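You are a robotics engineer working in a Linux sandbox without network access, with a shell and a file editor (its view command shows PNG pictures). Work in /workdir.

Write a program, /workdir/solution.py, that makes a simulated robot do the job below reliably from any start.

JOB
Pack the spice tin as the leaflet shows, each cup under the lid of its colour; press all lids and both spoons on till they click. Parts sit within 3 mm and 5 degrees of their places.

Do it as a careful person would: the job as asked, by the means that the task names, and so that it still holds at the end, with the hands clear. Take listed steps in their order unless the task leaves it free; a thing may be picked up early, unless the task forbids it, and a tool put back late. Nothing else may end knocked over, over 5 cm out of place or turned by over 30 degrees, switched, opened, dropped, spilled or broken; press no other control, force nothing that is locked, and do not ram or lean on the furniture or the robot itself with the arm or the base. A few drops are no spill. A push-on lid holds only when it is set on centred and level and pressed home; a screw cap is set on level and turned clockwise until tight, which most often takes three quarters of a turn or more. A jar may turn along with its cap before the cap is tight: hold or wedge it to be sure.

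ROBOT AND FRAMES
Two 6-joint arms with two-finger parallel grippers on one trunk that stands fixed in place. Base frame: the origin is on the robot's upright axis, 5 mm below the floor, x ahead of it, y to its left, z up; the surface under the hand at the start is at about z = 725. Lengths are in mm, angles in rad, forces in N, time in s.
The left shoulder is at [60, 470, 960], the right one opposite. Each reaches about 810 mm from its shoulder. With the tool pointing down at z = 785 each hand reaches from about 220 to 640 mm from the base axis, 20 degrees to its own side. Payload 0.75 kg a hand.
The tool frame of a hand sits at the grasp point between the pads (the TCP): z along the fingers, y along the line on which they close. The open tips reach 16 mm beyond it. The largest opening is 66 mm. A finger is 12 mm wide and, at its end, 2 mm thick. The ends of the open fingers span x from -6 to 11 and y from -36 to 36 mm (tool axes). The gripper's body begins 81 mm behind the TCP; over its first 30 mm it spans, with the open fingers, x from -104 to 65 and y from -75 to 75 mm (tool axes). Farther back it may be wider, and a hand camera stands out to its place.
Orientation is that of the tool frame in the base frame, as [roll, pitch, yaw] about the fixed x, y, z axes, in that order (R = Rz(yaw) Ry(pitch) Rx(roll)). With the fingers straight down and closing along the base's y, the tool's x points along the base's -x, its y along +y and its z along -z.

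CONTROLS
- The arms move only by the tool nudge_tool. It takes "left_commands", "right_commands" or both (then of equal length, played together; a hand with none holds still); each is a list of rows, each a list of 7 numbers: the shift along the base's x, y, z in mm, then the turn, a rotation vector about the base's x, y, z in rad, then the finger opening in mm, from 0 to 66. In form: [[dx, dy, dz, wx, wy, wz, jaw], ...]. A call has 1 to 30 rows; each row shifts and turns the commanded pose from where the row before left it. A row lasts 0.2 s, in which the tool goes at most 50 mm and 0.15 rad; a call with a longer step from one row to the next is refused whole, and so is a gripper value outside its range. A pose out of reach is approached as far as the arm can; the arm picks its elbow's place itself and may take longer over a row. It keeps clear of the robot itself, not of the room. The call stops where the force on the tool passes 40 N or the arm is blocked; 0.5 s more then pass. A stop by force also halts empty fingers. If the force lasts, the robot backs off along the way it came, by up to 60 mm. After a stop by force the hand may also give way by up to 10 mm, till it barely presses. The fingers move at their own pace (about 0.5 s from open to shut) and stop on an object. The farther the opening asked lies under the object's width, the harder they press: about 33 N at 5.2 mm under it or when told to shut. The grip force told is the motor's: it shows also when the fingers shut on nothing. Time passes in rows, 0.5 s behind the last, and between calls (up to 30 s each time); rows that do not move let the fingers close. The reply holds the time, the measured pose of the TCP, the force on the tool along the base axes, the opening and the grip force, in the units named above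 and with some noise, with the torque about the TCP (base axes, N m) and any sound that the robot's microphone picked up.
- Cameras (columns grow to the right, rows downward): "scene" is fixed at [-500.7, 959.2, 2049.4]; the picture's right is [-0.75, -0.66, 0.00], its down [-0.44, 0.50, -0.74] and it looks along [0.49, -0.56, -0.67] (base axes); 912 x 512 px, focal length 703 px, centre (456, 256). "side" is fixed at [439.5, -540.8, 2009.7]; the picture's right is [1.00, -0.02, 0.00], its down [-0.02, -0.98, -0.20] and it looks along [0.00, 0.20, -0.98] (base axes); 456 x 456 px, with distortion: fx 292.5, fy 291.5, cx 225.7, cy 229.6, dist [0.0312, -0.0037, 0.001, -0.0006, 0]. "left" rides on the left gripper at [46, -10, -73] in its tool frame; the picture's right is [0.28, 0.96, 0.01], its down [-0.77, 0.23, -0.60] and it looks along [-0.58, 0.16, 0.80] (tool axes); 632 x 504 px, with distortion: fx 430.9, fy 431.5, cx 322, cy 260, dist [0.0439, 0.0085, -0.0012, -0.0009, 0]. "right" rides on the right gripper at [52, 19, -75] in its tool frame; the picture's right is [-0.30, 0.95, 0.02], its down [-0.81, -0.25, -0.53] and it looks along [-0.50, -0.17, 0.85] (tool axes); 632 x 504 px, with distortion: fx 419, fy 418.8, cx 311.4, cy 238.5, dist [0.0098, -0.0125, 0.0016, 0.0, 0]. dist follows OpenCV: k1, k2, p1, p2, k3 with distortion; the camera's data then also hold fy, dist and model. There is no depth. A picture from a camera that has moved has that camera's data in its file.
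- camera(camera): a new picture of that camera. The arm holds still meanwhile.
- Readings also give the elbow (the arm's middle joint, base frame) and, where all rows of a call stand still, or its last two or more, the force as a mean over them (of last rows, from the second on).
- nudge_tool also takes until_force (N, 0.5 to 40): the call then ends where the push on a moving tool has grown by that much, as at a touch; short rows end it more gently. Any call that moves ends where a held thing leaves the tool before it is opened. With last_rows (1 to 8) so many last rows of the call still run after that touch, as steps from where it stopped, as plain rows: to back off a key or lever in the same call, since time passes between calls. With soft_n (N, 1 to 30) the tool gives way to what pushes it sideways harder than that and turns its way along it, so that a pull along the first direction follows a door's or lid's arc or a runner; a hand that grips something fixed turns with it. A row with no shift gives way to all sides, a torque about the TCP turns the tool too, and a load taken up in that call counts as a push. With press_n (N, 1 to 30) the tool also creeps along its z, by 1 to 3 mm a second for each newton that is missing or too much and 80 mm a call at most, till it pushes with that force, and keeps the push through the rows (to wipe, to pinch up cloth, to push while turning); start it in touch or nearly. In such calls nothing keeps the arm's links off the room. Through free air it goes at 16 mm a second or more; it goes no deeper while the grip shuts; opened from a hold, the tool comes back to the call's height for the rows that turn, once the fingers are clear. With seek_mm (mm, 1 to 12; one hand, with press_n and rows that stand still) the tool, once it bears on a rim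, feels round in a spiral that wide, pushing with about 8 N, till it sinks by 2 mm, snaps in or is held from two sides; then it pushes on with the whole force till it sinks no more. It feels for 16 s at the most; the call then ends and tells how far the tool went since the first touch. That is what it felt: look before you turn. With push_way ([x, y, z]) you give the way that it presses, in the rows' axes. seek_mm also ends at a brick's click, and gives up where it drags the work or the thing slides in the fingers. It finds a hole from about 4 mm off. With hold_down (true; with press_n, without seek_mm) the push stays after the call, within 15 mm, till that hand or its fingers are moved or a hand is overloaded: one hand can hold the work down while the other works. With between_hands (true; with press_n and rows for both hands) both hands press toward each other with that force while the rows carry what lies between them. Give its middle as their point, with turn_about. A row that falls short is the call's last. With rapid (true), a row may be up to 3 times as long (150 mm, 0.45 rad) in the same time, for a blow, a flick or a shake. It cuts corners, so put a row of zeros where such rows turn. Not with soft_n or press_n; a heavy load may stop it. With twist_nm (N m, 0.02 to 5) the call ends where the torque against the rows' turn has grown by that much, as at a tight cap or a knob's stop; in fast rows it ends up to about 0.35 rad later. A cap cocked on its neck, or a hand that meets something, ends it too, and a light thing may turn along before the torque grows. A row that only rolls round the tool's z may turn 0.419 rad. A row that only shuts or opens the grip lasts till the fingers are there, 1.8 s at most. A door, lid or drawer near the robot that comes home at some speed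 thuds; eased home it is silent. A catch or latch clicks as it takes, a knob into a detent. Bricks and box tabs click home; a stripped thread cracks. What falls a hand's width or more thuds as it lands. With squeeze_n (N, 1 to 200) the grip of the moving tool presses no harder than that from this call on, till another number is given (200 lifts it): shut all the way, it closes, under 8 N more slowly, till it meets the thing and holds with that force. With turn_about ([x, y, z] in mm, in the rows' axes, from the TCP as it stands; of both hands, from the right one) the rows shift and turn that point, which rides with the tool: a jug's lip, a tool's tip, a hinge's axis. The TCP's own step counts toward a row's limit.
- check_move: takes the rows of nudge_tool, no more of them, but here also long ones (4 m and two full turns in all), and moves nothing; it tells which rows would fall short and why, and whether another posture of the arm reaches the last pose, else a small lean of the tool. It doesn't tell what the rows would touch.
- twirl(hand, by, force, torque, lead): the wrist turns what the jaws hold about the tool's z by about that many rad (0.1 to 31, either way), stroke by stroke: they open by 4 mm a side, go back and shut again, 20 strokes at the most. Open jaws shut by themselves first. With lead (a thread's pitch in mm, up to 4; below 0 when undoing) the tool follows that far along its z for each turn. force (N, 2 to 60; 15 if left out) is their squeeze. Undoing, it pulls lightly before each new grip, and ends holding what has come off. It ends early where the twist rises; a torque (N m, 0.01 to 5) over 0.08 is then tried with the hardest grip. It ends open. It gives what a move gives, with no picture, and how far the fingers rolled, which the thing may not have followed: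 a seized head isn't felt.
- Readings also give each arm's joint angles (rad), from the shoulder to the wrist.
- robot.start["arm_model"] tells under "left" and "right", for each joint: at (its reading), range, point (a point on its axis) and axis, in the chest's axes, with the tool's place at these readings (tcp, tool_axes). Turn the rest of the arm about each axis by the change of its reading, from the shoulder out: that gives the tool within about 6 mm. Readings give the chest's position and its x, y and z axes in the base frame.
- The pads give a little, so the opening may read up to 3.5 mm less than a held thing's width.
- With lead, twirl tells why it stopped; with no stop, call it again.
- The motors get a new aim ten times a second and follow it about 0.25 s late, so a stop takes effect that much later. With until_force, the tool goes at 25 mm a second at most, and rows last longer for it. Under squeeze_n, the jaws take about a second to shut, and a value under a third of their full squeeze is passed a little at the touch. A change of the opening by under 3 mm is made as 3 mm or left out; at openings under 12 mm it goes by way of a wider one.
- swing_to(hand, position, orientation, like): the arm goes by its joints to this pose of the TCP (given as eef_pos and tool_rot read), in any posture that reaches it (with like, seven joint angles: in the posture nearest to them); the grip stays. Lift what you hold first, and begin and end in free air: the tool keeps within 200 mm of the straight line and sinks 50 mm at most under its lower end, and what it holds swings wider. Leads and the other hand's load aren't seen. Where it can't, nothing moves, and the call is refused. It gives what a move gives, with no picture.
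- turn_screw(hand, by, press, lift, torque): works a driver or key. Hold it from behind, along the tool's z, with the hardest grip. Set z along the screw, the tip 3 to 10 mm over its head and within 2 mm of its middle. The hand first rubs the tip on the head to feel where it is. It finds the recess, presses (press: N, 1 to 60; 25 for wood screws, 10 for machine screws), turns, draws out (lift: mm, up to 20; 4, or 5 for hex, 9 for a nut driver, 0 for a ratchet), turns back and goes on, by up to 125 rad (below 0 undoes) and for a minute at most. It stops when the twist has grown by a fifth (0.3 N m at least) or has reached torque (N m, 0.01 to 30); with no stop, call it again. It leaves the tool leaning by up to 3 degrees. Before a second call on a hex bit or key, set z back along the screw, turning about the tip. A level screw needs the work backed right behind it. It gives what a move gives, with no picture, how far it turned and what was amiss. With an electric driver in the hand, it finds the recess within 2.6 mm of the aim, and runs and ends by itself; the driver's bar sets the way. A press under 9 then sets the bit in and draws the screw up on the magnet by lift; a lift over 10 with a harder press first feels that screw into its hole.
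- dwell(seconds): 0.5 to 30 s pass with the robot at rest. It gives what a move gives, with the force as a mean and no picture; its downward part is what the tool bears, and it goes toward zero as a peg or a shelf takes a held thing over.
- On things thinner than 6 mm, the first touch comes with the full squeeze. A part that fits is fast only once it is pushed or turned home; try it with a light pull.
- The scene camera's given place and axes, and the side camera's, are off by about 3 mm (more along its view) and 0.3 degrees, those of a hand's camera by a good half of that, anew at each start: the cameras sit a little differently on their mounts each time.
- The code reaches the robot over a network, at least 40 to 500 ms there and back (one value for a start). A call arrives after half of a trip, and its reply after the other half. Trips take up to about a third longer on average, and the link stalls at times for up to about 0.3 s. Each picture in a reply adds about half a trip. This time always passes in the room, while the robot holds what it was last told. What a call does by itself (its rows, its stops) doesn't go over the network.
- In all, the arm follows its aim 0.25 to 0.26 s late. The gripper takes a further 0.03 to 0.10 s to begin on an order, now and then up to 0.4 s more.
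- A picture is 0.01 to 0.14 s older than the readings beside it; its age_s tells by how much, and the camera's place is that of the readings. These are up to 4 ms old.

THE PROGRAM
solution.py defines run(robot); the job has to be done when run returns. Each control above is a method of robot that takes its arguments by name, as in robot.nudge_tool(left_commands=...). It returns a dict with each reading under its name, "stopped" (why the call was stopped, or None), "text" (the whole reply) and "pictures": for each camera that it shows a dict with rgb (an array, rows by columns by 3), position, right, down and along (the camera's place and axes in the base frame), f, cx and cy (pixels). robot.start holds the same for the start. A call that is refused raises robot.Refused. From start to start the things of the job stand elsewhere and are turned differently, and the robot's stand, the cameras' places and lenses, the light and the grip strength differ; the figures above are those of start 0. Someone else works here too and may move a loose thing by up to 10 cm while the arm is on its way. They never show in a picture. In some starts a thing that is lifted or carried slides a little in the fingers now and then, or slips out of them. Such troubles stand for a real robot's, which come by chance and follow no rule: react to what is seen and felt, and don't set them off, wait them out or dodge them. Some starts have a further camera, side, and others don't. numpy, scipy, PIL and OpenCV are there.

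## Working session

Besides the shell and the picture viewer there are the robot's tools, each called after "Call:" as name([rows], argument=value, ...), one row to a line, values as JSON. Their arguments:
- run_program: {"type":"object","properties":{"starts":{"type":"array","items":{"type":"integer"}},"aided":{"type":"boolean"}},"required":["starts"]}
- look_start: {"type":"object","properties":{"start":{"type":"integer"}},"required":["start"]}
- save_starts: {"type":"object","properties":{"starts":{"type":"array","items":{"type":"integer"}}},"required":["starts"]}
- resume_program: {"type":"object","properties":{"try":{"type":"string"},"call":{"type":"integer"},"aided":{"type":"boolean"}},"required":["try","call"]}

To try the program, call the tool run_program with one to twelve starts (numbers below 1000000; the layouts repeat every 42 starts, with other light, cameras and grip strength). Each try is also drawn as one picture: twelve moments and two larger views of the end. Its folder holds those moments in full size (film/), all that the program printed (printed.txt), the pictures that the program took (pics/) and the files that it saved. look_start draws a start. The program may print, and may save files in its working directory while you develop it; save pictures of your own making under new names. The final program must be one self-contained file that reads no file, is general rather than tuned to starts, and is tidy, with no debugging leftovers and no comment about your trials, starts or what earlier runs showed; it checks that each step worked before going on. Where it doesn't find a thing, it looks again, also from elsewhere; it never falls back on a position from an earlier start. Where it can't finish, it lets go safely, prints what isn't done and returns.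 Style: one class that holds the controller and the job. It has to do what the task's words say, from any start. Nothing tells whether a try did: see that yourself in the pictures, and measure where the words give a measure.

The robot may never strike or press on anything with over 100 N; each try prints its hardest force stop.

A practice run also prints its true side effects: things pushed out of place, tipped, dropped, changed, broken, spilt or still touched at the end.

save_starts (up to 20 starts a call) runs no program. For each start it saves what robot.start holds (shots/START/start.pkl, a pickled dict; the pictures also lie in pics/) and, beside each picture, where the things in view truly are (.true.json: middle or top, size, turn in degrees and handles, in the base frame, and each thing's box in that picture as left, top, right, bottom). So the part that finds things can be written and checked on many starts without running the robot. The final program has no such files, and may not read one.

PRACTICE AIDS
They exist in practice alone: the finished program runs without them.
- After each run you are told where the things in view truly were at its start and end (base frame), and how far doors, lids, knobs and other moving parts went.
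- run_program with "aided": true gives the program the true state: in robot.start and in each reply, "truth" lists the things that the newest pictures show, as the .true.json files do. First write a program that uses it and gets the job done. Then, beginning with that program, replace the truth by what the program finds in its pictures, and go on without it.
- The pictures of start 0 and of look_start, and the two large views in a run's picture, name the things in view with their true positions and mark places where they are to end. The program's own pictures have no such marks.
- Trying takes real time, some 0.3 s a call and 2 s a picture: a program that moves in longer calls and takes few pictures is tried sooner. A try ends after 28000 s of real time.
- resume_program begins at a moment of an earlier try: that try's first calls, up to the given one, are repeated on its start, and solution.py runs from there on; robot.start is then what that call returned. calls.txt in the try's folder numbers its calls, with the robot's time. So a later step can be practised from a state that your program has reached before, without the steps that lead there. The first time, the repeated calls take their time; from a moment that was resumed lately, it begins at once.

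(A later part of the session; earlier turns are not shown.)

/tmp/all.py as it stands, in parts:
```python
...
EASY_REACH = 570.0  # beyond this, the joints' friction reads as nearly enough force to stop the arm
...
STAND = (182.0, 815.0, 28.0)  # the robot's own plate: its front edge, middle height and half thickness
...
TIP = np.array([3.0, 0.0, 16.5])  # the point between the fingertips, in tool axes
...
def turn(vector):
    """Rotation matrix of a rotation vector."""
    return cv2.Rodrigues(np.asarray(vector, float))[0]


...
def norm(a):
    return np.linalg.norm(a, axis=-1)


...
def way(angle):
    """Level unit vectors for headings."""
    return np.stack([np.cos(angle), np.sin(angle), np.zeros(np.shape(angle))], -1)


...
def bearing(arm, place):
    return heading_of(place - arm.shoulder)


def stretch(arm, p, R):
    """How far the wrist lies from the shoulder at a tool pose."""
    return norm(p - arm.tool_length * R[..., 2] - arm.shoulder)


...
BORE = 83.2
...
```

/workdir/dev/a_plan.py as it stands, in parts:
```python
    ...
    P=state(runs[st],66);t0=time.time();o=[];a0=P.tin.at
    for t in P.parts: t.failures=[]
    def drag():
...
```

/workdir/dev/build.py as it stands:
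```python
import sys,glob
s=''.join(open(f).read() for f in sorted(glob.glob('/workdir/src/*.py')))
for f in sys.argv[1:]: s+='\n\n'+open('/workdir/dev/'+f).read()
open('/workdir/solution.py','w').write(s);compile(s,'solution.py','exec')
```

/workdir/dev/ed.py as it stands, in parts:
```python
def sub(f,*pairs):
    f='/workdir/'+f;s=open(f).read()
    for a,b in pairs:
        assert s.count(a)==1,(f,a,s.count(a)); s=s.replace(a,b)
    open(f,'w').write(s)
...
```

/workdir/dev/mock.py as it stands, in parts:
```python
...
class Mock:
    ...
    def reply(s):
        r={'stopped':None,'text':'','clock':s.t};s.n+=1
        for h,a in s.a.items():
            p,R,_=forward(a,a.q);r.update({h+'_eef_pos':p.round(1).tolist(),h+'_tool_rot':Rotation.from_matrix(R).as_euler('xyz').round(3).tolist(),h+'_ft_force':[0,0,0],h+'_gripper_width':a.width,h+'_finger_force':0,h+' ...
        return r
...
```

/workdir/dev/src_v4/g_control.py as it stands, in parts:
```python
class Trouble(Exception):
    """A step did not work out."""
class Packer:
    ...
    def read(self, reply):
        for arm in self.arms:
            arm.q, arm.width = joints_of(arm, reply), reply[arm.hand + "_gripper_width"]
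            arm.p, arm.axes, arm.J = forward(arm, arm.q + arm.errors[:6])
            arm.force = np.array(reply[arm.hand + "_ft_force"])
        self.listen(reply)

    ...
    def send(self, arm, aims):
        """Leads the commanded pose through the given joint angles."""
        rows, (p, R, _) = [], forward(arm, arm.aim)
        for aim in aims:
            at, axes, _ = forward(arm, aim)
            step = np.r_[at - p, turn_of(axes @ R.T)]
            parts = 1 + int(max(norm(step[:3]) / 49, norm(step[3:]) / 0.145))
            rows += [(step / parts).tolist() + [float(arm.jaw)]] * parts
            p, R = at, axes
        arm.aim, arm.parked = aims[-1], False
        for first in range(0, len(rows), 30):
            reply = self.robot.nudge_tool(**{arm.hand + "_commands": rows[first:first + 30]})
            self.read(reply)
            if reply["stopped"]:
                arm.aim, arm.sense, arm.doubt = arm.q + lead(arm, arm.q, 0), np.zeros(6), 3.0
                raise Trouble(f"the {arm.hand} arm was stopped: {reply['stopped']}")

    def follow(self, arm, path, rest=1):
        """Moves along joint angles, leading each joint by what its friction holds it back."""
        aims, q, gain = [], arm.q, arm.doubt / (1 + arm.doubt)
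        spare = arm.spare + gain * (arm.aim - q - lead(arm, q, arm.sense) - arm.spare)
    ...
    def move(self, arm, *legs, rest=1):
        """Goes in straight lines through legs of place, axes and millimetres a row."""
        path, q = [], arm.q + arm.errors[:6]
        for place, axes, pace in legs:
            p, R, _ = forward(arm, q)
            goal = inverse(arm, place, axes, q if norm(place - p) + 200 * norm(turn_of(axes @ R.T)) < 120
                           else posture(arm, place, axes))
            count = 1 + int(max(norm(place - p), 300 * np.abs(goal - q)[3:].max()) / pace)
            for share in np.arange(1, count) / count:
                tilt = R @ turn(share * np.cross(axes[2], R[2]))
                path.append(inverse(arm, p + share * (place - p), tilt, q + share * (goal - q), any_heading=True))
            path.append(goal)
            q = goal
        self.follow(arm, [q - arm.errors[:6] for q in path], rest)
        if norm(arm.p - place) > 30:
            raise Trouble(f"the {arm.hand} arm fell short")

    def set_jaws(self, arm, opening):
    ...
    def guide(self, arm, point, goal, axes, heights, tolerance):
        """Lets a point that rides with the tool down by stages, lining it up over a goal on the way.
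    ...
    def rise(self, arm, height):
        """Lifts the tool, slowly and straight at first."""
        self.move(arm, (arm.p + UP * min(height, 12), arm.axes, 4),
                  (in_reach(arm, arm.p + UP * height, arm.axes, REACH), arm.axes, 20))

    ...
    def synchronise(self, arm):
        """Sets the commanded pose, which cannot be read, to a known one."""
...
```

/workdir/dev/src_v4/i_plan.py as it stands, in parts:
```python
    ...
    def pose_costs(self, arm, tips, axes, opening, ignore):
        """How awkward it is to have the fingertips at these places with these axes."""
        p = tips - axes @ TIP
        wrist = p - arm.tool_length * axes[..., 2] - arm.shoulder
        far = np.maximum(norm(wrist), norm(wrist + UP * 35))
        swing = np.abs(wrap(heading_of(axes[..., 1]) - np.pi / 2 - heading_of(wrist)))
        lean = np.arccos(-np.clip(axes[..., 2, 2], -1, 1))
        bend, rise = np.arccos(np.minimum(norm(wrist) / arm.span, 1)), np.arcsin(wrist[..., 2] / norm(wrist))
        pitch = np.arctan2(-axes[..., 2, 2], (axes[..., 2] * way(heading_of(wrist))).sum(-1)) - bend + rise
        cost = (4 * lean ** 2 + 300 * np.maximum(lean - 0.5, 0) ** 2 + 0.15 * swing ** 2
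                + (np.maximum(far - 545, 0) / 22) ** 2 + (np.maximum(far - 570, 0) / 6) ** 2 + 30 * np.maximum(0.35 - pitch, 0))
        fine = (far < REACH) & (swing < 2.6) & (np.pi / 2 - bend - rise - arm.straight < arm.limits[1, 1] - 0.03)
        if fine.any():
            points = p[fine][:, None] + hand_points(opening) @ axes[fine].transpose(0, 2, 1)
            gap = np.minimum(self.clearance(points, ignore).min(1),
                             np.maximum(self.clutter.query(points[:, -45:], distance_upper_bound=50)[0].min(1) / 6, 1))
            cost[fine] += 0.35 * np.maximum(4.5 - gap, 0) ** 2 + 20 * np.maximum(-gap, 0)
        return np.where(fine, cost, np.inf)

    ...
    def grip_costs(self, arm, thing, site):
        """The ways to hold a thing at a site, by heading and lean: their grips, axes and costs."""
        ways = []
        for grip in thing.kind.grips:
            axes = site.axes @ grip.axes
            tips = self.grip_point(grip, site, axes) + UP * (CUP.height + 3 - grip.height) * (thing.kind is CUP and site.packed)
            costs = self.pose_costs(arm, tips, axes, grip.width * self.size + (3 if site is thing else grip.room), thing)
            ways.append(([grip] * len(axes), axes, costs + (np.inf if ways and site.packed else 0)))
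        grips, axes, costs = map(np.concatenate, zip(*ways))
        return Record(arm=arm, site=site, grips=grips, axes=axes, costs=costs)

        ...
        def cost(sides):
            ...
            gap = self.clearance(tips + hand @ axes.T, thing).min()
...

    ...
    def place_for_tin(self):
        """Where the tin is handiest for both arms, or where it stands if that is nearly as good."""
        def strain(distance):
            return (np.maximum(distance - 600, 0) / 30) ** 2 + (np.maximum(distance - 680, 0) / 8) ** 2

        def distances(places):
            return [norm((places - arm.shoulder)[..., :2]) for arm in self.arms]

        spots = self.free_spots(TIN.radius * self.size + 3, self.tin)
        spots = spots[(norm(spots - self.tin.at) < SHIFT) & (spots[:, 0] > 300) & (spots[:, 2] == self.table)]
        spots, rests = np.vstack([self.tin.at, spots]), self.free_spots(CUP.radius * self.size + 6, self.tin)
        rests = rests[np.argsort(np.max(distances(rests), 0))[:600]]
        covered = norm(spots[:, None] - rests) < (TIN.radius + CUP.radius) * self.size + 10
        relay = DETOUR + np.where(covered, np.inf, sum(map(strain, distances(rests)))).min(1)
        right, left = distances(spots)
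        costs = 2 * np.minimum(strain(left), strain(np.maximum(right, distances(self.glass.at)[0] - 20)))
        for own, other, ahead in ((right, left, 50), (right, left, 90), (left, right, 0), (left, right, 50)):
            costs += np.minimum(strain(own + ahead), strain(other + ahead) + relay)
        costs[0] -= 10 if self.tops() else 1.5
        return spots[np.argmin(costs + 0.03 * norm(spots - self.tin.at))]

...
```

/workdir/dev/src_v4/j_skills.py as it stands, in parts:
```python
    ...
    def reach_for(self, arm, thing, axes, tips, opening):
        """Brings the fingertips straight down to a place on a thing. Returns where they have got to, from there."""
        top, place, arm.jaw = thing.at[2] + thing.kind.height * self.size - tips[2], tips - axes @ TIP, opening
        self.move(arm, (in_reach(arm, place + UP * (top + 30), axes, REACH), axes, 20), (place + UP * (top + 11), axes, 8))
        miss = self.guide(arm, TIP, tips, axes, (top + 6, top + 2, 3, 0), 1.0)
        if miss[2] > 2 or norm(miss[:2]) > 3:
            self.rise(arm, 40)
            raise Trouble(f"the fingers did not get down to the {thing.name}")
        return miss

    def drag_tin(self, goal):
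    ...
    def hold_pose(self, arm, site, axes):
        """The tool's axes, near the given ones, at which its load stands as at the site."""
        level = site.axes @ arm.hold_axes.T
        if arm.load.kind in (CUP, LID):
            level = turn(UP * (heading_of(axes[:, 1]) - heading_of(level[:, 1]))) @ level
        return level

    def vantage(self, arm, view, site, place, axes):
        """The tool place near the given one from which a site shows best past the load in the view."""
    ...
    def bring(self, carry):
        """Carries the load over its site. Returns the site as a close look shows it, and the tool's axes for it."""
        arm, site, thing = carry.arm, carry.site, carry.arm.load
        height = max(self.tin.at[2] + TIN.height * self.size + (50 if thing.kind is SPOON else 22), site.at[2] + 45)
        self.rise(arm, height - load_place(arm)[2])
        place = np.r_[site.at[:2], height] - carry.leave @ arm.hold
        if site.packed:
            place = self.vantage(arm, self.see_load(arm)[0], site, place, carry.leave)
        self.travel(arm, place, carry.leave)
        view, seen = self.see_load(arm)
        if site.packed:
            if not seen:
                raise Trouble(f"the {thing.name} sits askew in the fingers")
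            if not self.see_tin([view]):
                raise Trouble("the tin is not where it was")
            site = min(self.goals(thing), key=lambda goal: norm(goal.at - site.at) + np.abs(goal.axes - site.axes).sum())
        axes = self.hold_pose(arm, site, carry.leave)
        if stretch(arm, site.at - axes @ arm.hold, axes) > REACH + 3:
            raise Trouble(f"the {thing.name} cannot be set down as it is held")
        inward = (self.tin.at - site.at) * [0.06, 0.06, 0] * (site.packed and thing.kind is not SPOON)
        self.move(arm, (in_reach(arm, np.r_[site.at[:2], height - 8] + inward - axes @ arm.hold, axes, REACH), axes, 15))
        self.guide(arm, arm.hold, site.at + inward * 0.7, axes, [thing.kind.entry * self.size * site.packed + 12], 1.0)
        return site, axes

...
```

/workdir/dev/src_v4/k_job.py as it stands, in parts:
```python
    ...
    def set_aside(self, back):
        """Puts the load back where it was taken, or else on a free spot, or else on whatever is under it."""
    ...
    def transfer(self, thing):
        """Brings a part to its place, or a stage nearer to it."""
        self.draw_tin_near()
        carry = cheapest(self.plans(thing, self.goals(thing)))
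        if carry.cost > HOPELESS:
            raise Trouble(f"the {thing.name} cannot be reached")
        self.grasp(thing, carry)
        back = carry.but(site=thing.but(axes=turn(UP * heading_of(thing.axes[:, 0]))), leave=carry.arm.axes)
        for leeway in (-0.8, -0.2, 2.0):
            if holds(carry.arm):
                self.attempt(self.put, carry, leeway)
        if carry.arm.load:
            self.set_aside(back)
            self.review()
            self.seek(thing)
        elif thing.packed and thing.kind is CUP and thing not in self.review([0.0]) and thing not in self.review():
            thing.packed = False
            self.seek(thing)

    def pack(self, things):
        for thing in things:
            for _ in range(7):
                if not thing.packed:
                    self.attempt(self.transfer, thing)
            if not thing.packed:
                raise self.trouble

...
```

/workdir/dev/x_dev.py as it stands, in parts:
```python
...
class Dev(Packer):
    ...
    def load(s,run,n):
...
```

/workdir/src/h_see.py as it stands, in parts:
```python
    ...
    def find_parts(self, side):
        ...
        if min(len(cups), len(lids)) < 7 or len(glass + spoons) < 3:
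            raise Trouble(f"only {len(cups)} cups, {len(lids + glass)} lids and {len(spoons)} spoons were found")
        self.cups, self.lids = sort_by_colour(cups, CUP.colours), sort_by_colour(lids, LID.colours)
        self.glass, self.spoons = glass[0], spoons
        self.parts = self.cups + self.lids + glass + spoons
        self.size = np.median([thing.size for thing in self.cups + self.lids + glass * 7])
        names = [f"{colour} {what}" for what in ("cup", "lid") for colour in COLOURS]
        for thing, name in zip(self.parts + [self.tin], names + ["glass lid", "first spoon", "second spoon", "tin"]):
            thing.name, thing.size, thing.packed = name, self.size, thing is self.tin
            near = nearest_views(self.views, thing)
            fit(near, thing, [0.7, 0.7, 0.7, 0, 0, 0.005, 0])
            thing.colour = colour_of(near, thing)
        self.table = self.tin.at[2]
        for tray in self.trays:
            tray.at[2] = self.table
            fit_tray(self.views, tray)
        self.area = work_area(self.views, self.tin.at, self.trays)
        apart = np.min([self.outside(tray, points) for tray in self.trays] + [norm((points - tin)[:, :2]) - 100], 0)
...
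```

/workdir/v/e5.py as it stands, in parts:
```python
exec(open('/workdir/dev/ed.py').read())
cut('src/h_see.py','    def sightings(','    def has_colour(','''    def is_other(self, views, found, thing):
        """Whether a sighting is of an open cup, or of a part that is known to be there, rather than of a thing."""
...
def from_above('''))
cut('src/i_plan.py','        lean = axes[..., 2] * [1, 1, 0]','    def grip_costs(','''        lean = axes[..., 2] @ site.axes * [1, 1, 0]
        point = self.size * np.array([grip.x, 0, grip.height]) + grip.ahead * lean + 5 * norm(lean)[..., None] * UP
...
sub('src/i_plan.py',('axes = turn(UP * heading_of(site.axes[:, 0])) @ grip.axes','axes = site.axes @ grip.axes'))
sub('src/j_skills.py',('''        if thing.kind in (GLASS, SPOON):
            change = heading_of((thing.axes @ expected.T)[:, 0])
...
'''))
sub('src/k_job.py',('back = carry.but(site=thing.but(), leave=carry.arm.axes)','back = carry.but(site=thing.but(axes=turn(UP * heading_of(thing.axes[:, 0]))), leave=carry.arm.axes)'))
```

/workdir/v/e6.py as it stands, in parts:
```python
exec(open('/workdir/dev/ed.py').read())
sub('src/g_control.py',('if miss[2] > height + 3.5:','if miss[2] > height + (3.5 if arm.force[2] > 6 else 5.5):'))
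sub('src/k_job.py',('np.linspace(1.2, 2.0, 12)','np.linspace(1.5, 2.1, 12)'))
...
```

```bash
cd /workdir && cat > /tmp/e.py <<'E'
exec(open('/workdir/dev/ed.py').read())
sub('src/i_plan.py',
('''            cost[fine] += 0.35 * np.maximum(4.5 - gap, 0) ** 2 + 20 * np.maximum(-gap, 0)
''','''            # Pressing commands a pose far below the true one, so over the tin the hand may not overhang the stand.
            over_tin = norm((tips[fine] - self.tin.at)[:, :2]) < BORE
            gap[over_tin] = np.minimum(gap, points[..., 0].min(1) - STAND[0] - 6)[over_tin]
            cost[fine] += 0.35 * np.maximum(4.5 - gap, 0) ** 2 + 20 * np.maximum(-gap, 0)
'''),
('''        p = tips - axes @ TIP
        wrist = p''','''        tips, p = np.broadcast_arrays(tips, tips - axes @ TIP)
        wrist = p'''),
('''            ways.append(([grip] * len(axes), axes, costs + (np.inf if ways and site.packed else 0)))
''','''            if site.packed:
                costs = (costs + 3) * (1 + thing.failed_with.count(arm)) - 3 + (np.inf if ways else 0)
            ways.append(([grip] * len(axes), axes, costs))
'''))
sub('src/h_see.py',
('''            thing.name, thing.size, thing.packed = name, self.size, thing is self.tin
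''','''            thing.name, thing.size, thing.packed, thing.failed_with = name, self.size, thing is self.tin, []
'''))
sub('src/k_job.py',
('''        if carry.arm.load:
            self.set_aside(back)
''','''        if carry.arm.load:
            thing.failed_with.append(carry.arm)
            self.set_aside(back)
'''),("for _ in range(7):","for _ in range(10):"))
sub('src/g_control.py',
('''                raise Trouble(f"the {arm.hand} arm was stopped: {reply['stopped']}")
''','''                raise Trouble(f"the {arm.hand} arm was stopped: {reply['stopped']}")
            if any("out of reach" in note for note in reply):
                self.synchronise(arm)
                raise Trouble(f"a pose was out of the {arm.hand} arm's reach")
'''),
('''        if norm(arm.p - place) > 30:
''','''        if norm(arm.p - place) > 30:
            self.synchronise(arm)
'''))
sub('src/j_skills.py',
('''        miss = self.guide(arm, TIP, tips, axes, (top + 6, top + 2, 3, 0), 1.0)
        if miss[2] > 2 or norm(miss[:2]) > 3:
            self.rise(arm, 40)
            raise Trouble(f"the fingers did not get down to the {thing.name}")
        return miss
''','''        for heights in ((top + 6, top + 2, 3, 0), [0]):
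            miss = self.guide(arm, TIP, tips, axes, heights, 1.0)
            if miss[2] < 2 and norm(miss[:2]) < 3:
                return miss
            if miss[2] > 3.5:
                break
        self.rise(arm, 40)
        raise Trouble(f"the fingers did not get down to the {thing.name}")
'''),
('''        """The tool's axes, near the given ones, at which its load stands as at the site."""
''','''        """The tool's axes, near the given ones, at which its load stands as at the site, or nearly so if that is far out."""
'''),
('''        return level

''','''        for lift in np.linspace(0, 1.6 if site.packed else 4.5, 10):
            axes = turn(-lift / arm.load.kind.radius * way(bearing(arm, site.at) + np.pi / 2)) @ level
            if stretch(arm, site.at - axes @ arm.hold, axes) < EASY_REACH - 4:
                break
        return axes

'''))
sub('dev/a_plan.py',("t.failures=[]","t.failed_with=[]"))
E
python /tmp/e.py; grep -h "joints allow" runs/0[34]*/trace.txt runs/0[0-3]*/printed.txt | head -3 | cut -c1-400; export OMP_NUM_THREADS=1; (python dev/a_plan.py 0 53 46 33 34 > /tmp/p0 & python dev/a_plan.py 1 53 46 33 34 > /tmp/p1; wait); sort -n /tmp/p0 /tmp/p1
```

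```text
right joints allow a turn about the tool's z of: [2.094, -3.84]
dict_keys(['stopped', 'text', 'clock', 'left_eef_pos', 'left_tool_rot', 'left_ft_force', 'left_mean force', 'left_moment', 'left_gripper_width', 'left_finger_force', 'left_joint angles', 'left_elbow', 'right_eef_pos', 'right_tool_rot', 'right_ft_force', 'right_mean force', 'right_moment', 'right_gripper_width', 'right_finger_force', 'right_joint angles', 'right_elbow', "right joints allow a turn a
right joints allow a turn about the tool's z of: [2.618, -3.316]
4 46 [320.  -5.] [532, 541] n 18 D[-73 -43] 44s
11 53 [298. -57.] [476, 578] n 19 brL:l4/42/568 fiS:l>13/42/507 fiS:r7/12/579 78s
33 33 [320. -15.] [524, 550] n 17 D[-73 -24] 43s
34 34 [315.  20.] [552, 517] n 17 D[-60 -20] 30s
```

```bash
cd /workdir && cat > /tmp/e.py <<'E'
exec(open('/workdir/dev/ed.py').read())
sub('src/i_plan.py',
(''' & (spots[:, 0] > 300) & (spots''',''' & (spots'''),
('''        costs[0] -= 10 if''','''        costs += (np.maximum(STAND[0] + 160 - spots[:, 0], 0) / 20) ** 2
        costs[0] -= 10 if'''))
E
python /tmp/e.py; export OMP_NUM_THREADS=1; (python dev/a_plan.py 0 53 46 33 34 35 45 > /tmp/p0 & python dev/a_plan.py 1 53 46 33 34 35 45 > /tmp/p1; wait); sort -n /tmp/p0 /tmp/p1
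```

```text
3 45 [365. -70.] [503, 620] n 17 D[-83  14] reL:l6/54/566 fiS:r8/24/573 61s
4 46 [340.  -5.] [542, 551] n 18 D[-53 -43] 42s
11 53 [330. -40.] [507, 577] n 19 D[32 17] 83s
33 33 [340. -10.] [538, 555] n 17 D[-53 -19] 39s
34 34 [335.  20.] [561, 527] n 17 D[-40 -20] 26s
35 35 [346. -59.] [501, 601] n 19 72s
```

```bash
cd /workdir && for s in 32 37; do grep -E "SEE|DONE" runs/052_start$s/trace.txt | grep -A3 "DONE brown lid" | cut -c1-200; done; grep -n "tin is not where" runs/05[12]*/trace.txt | cut -c1-120
```

```text
    540 DONE brown lid l1/6 2.9
    545 SEE [344.7 -63.2 714.2] head 196.0 ti ti wh ye bl re gr or br [1.3 1.1 1.4 0.8 1.1 0.3 0.6]
    559 SEE [344.5 -64.2 713.6] head 195.7 ti ti wh ye gr or br [1.  1.5 1.3 1.1 1.2 1.3 0.8]
    577 DONE glass lid l1/30 [ 0.  0. 51.]
    568 DONE brown lid l1/0 2.6
    572 SEE [397.8   7.4 723.4] head 239.5 ti ti wh ye bl re gr or br [1.4 1.  0.4 1.2 1.1 1.3 0.4]
    585 SEE [397.6   7.4 723.2] head 239.5 ti ti ye gr or br [1.4 1.4 0.4 1.1 1.4 1.1 0.1]
    611 DONE glass lid l0/18 [ 0.  0. 47.]
runs/051_start48/trace.txt:708:    792 TROUBLE put the tin is not where it was
runs/052_start38/trace.txt:471:    498 TROUBLE put the tin is not where it was
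```

```bash
cd /workdir && python dev/build.py x_dev.py x_log.py
```

```text
(no output)
```

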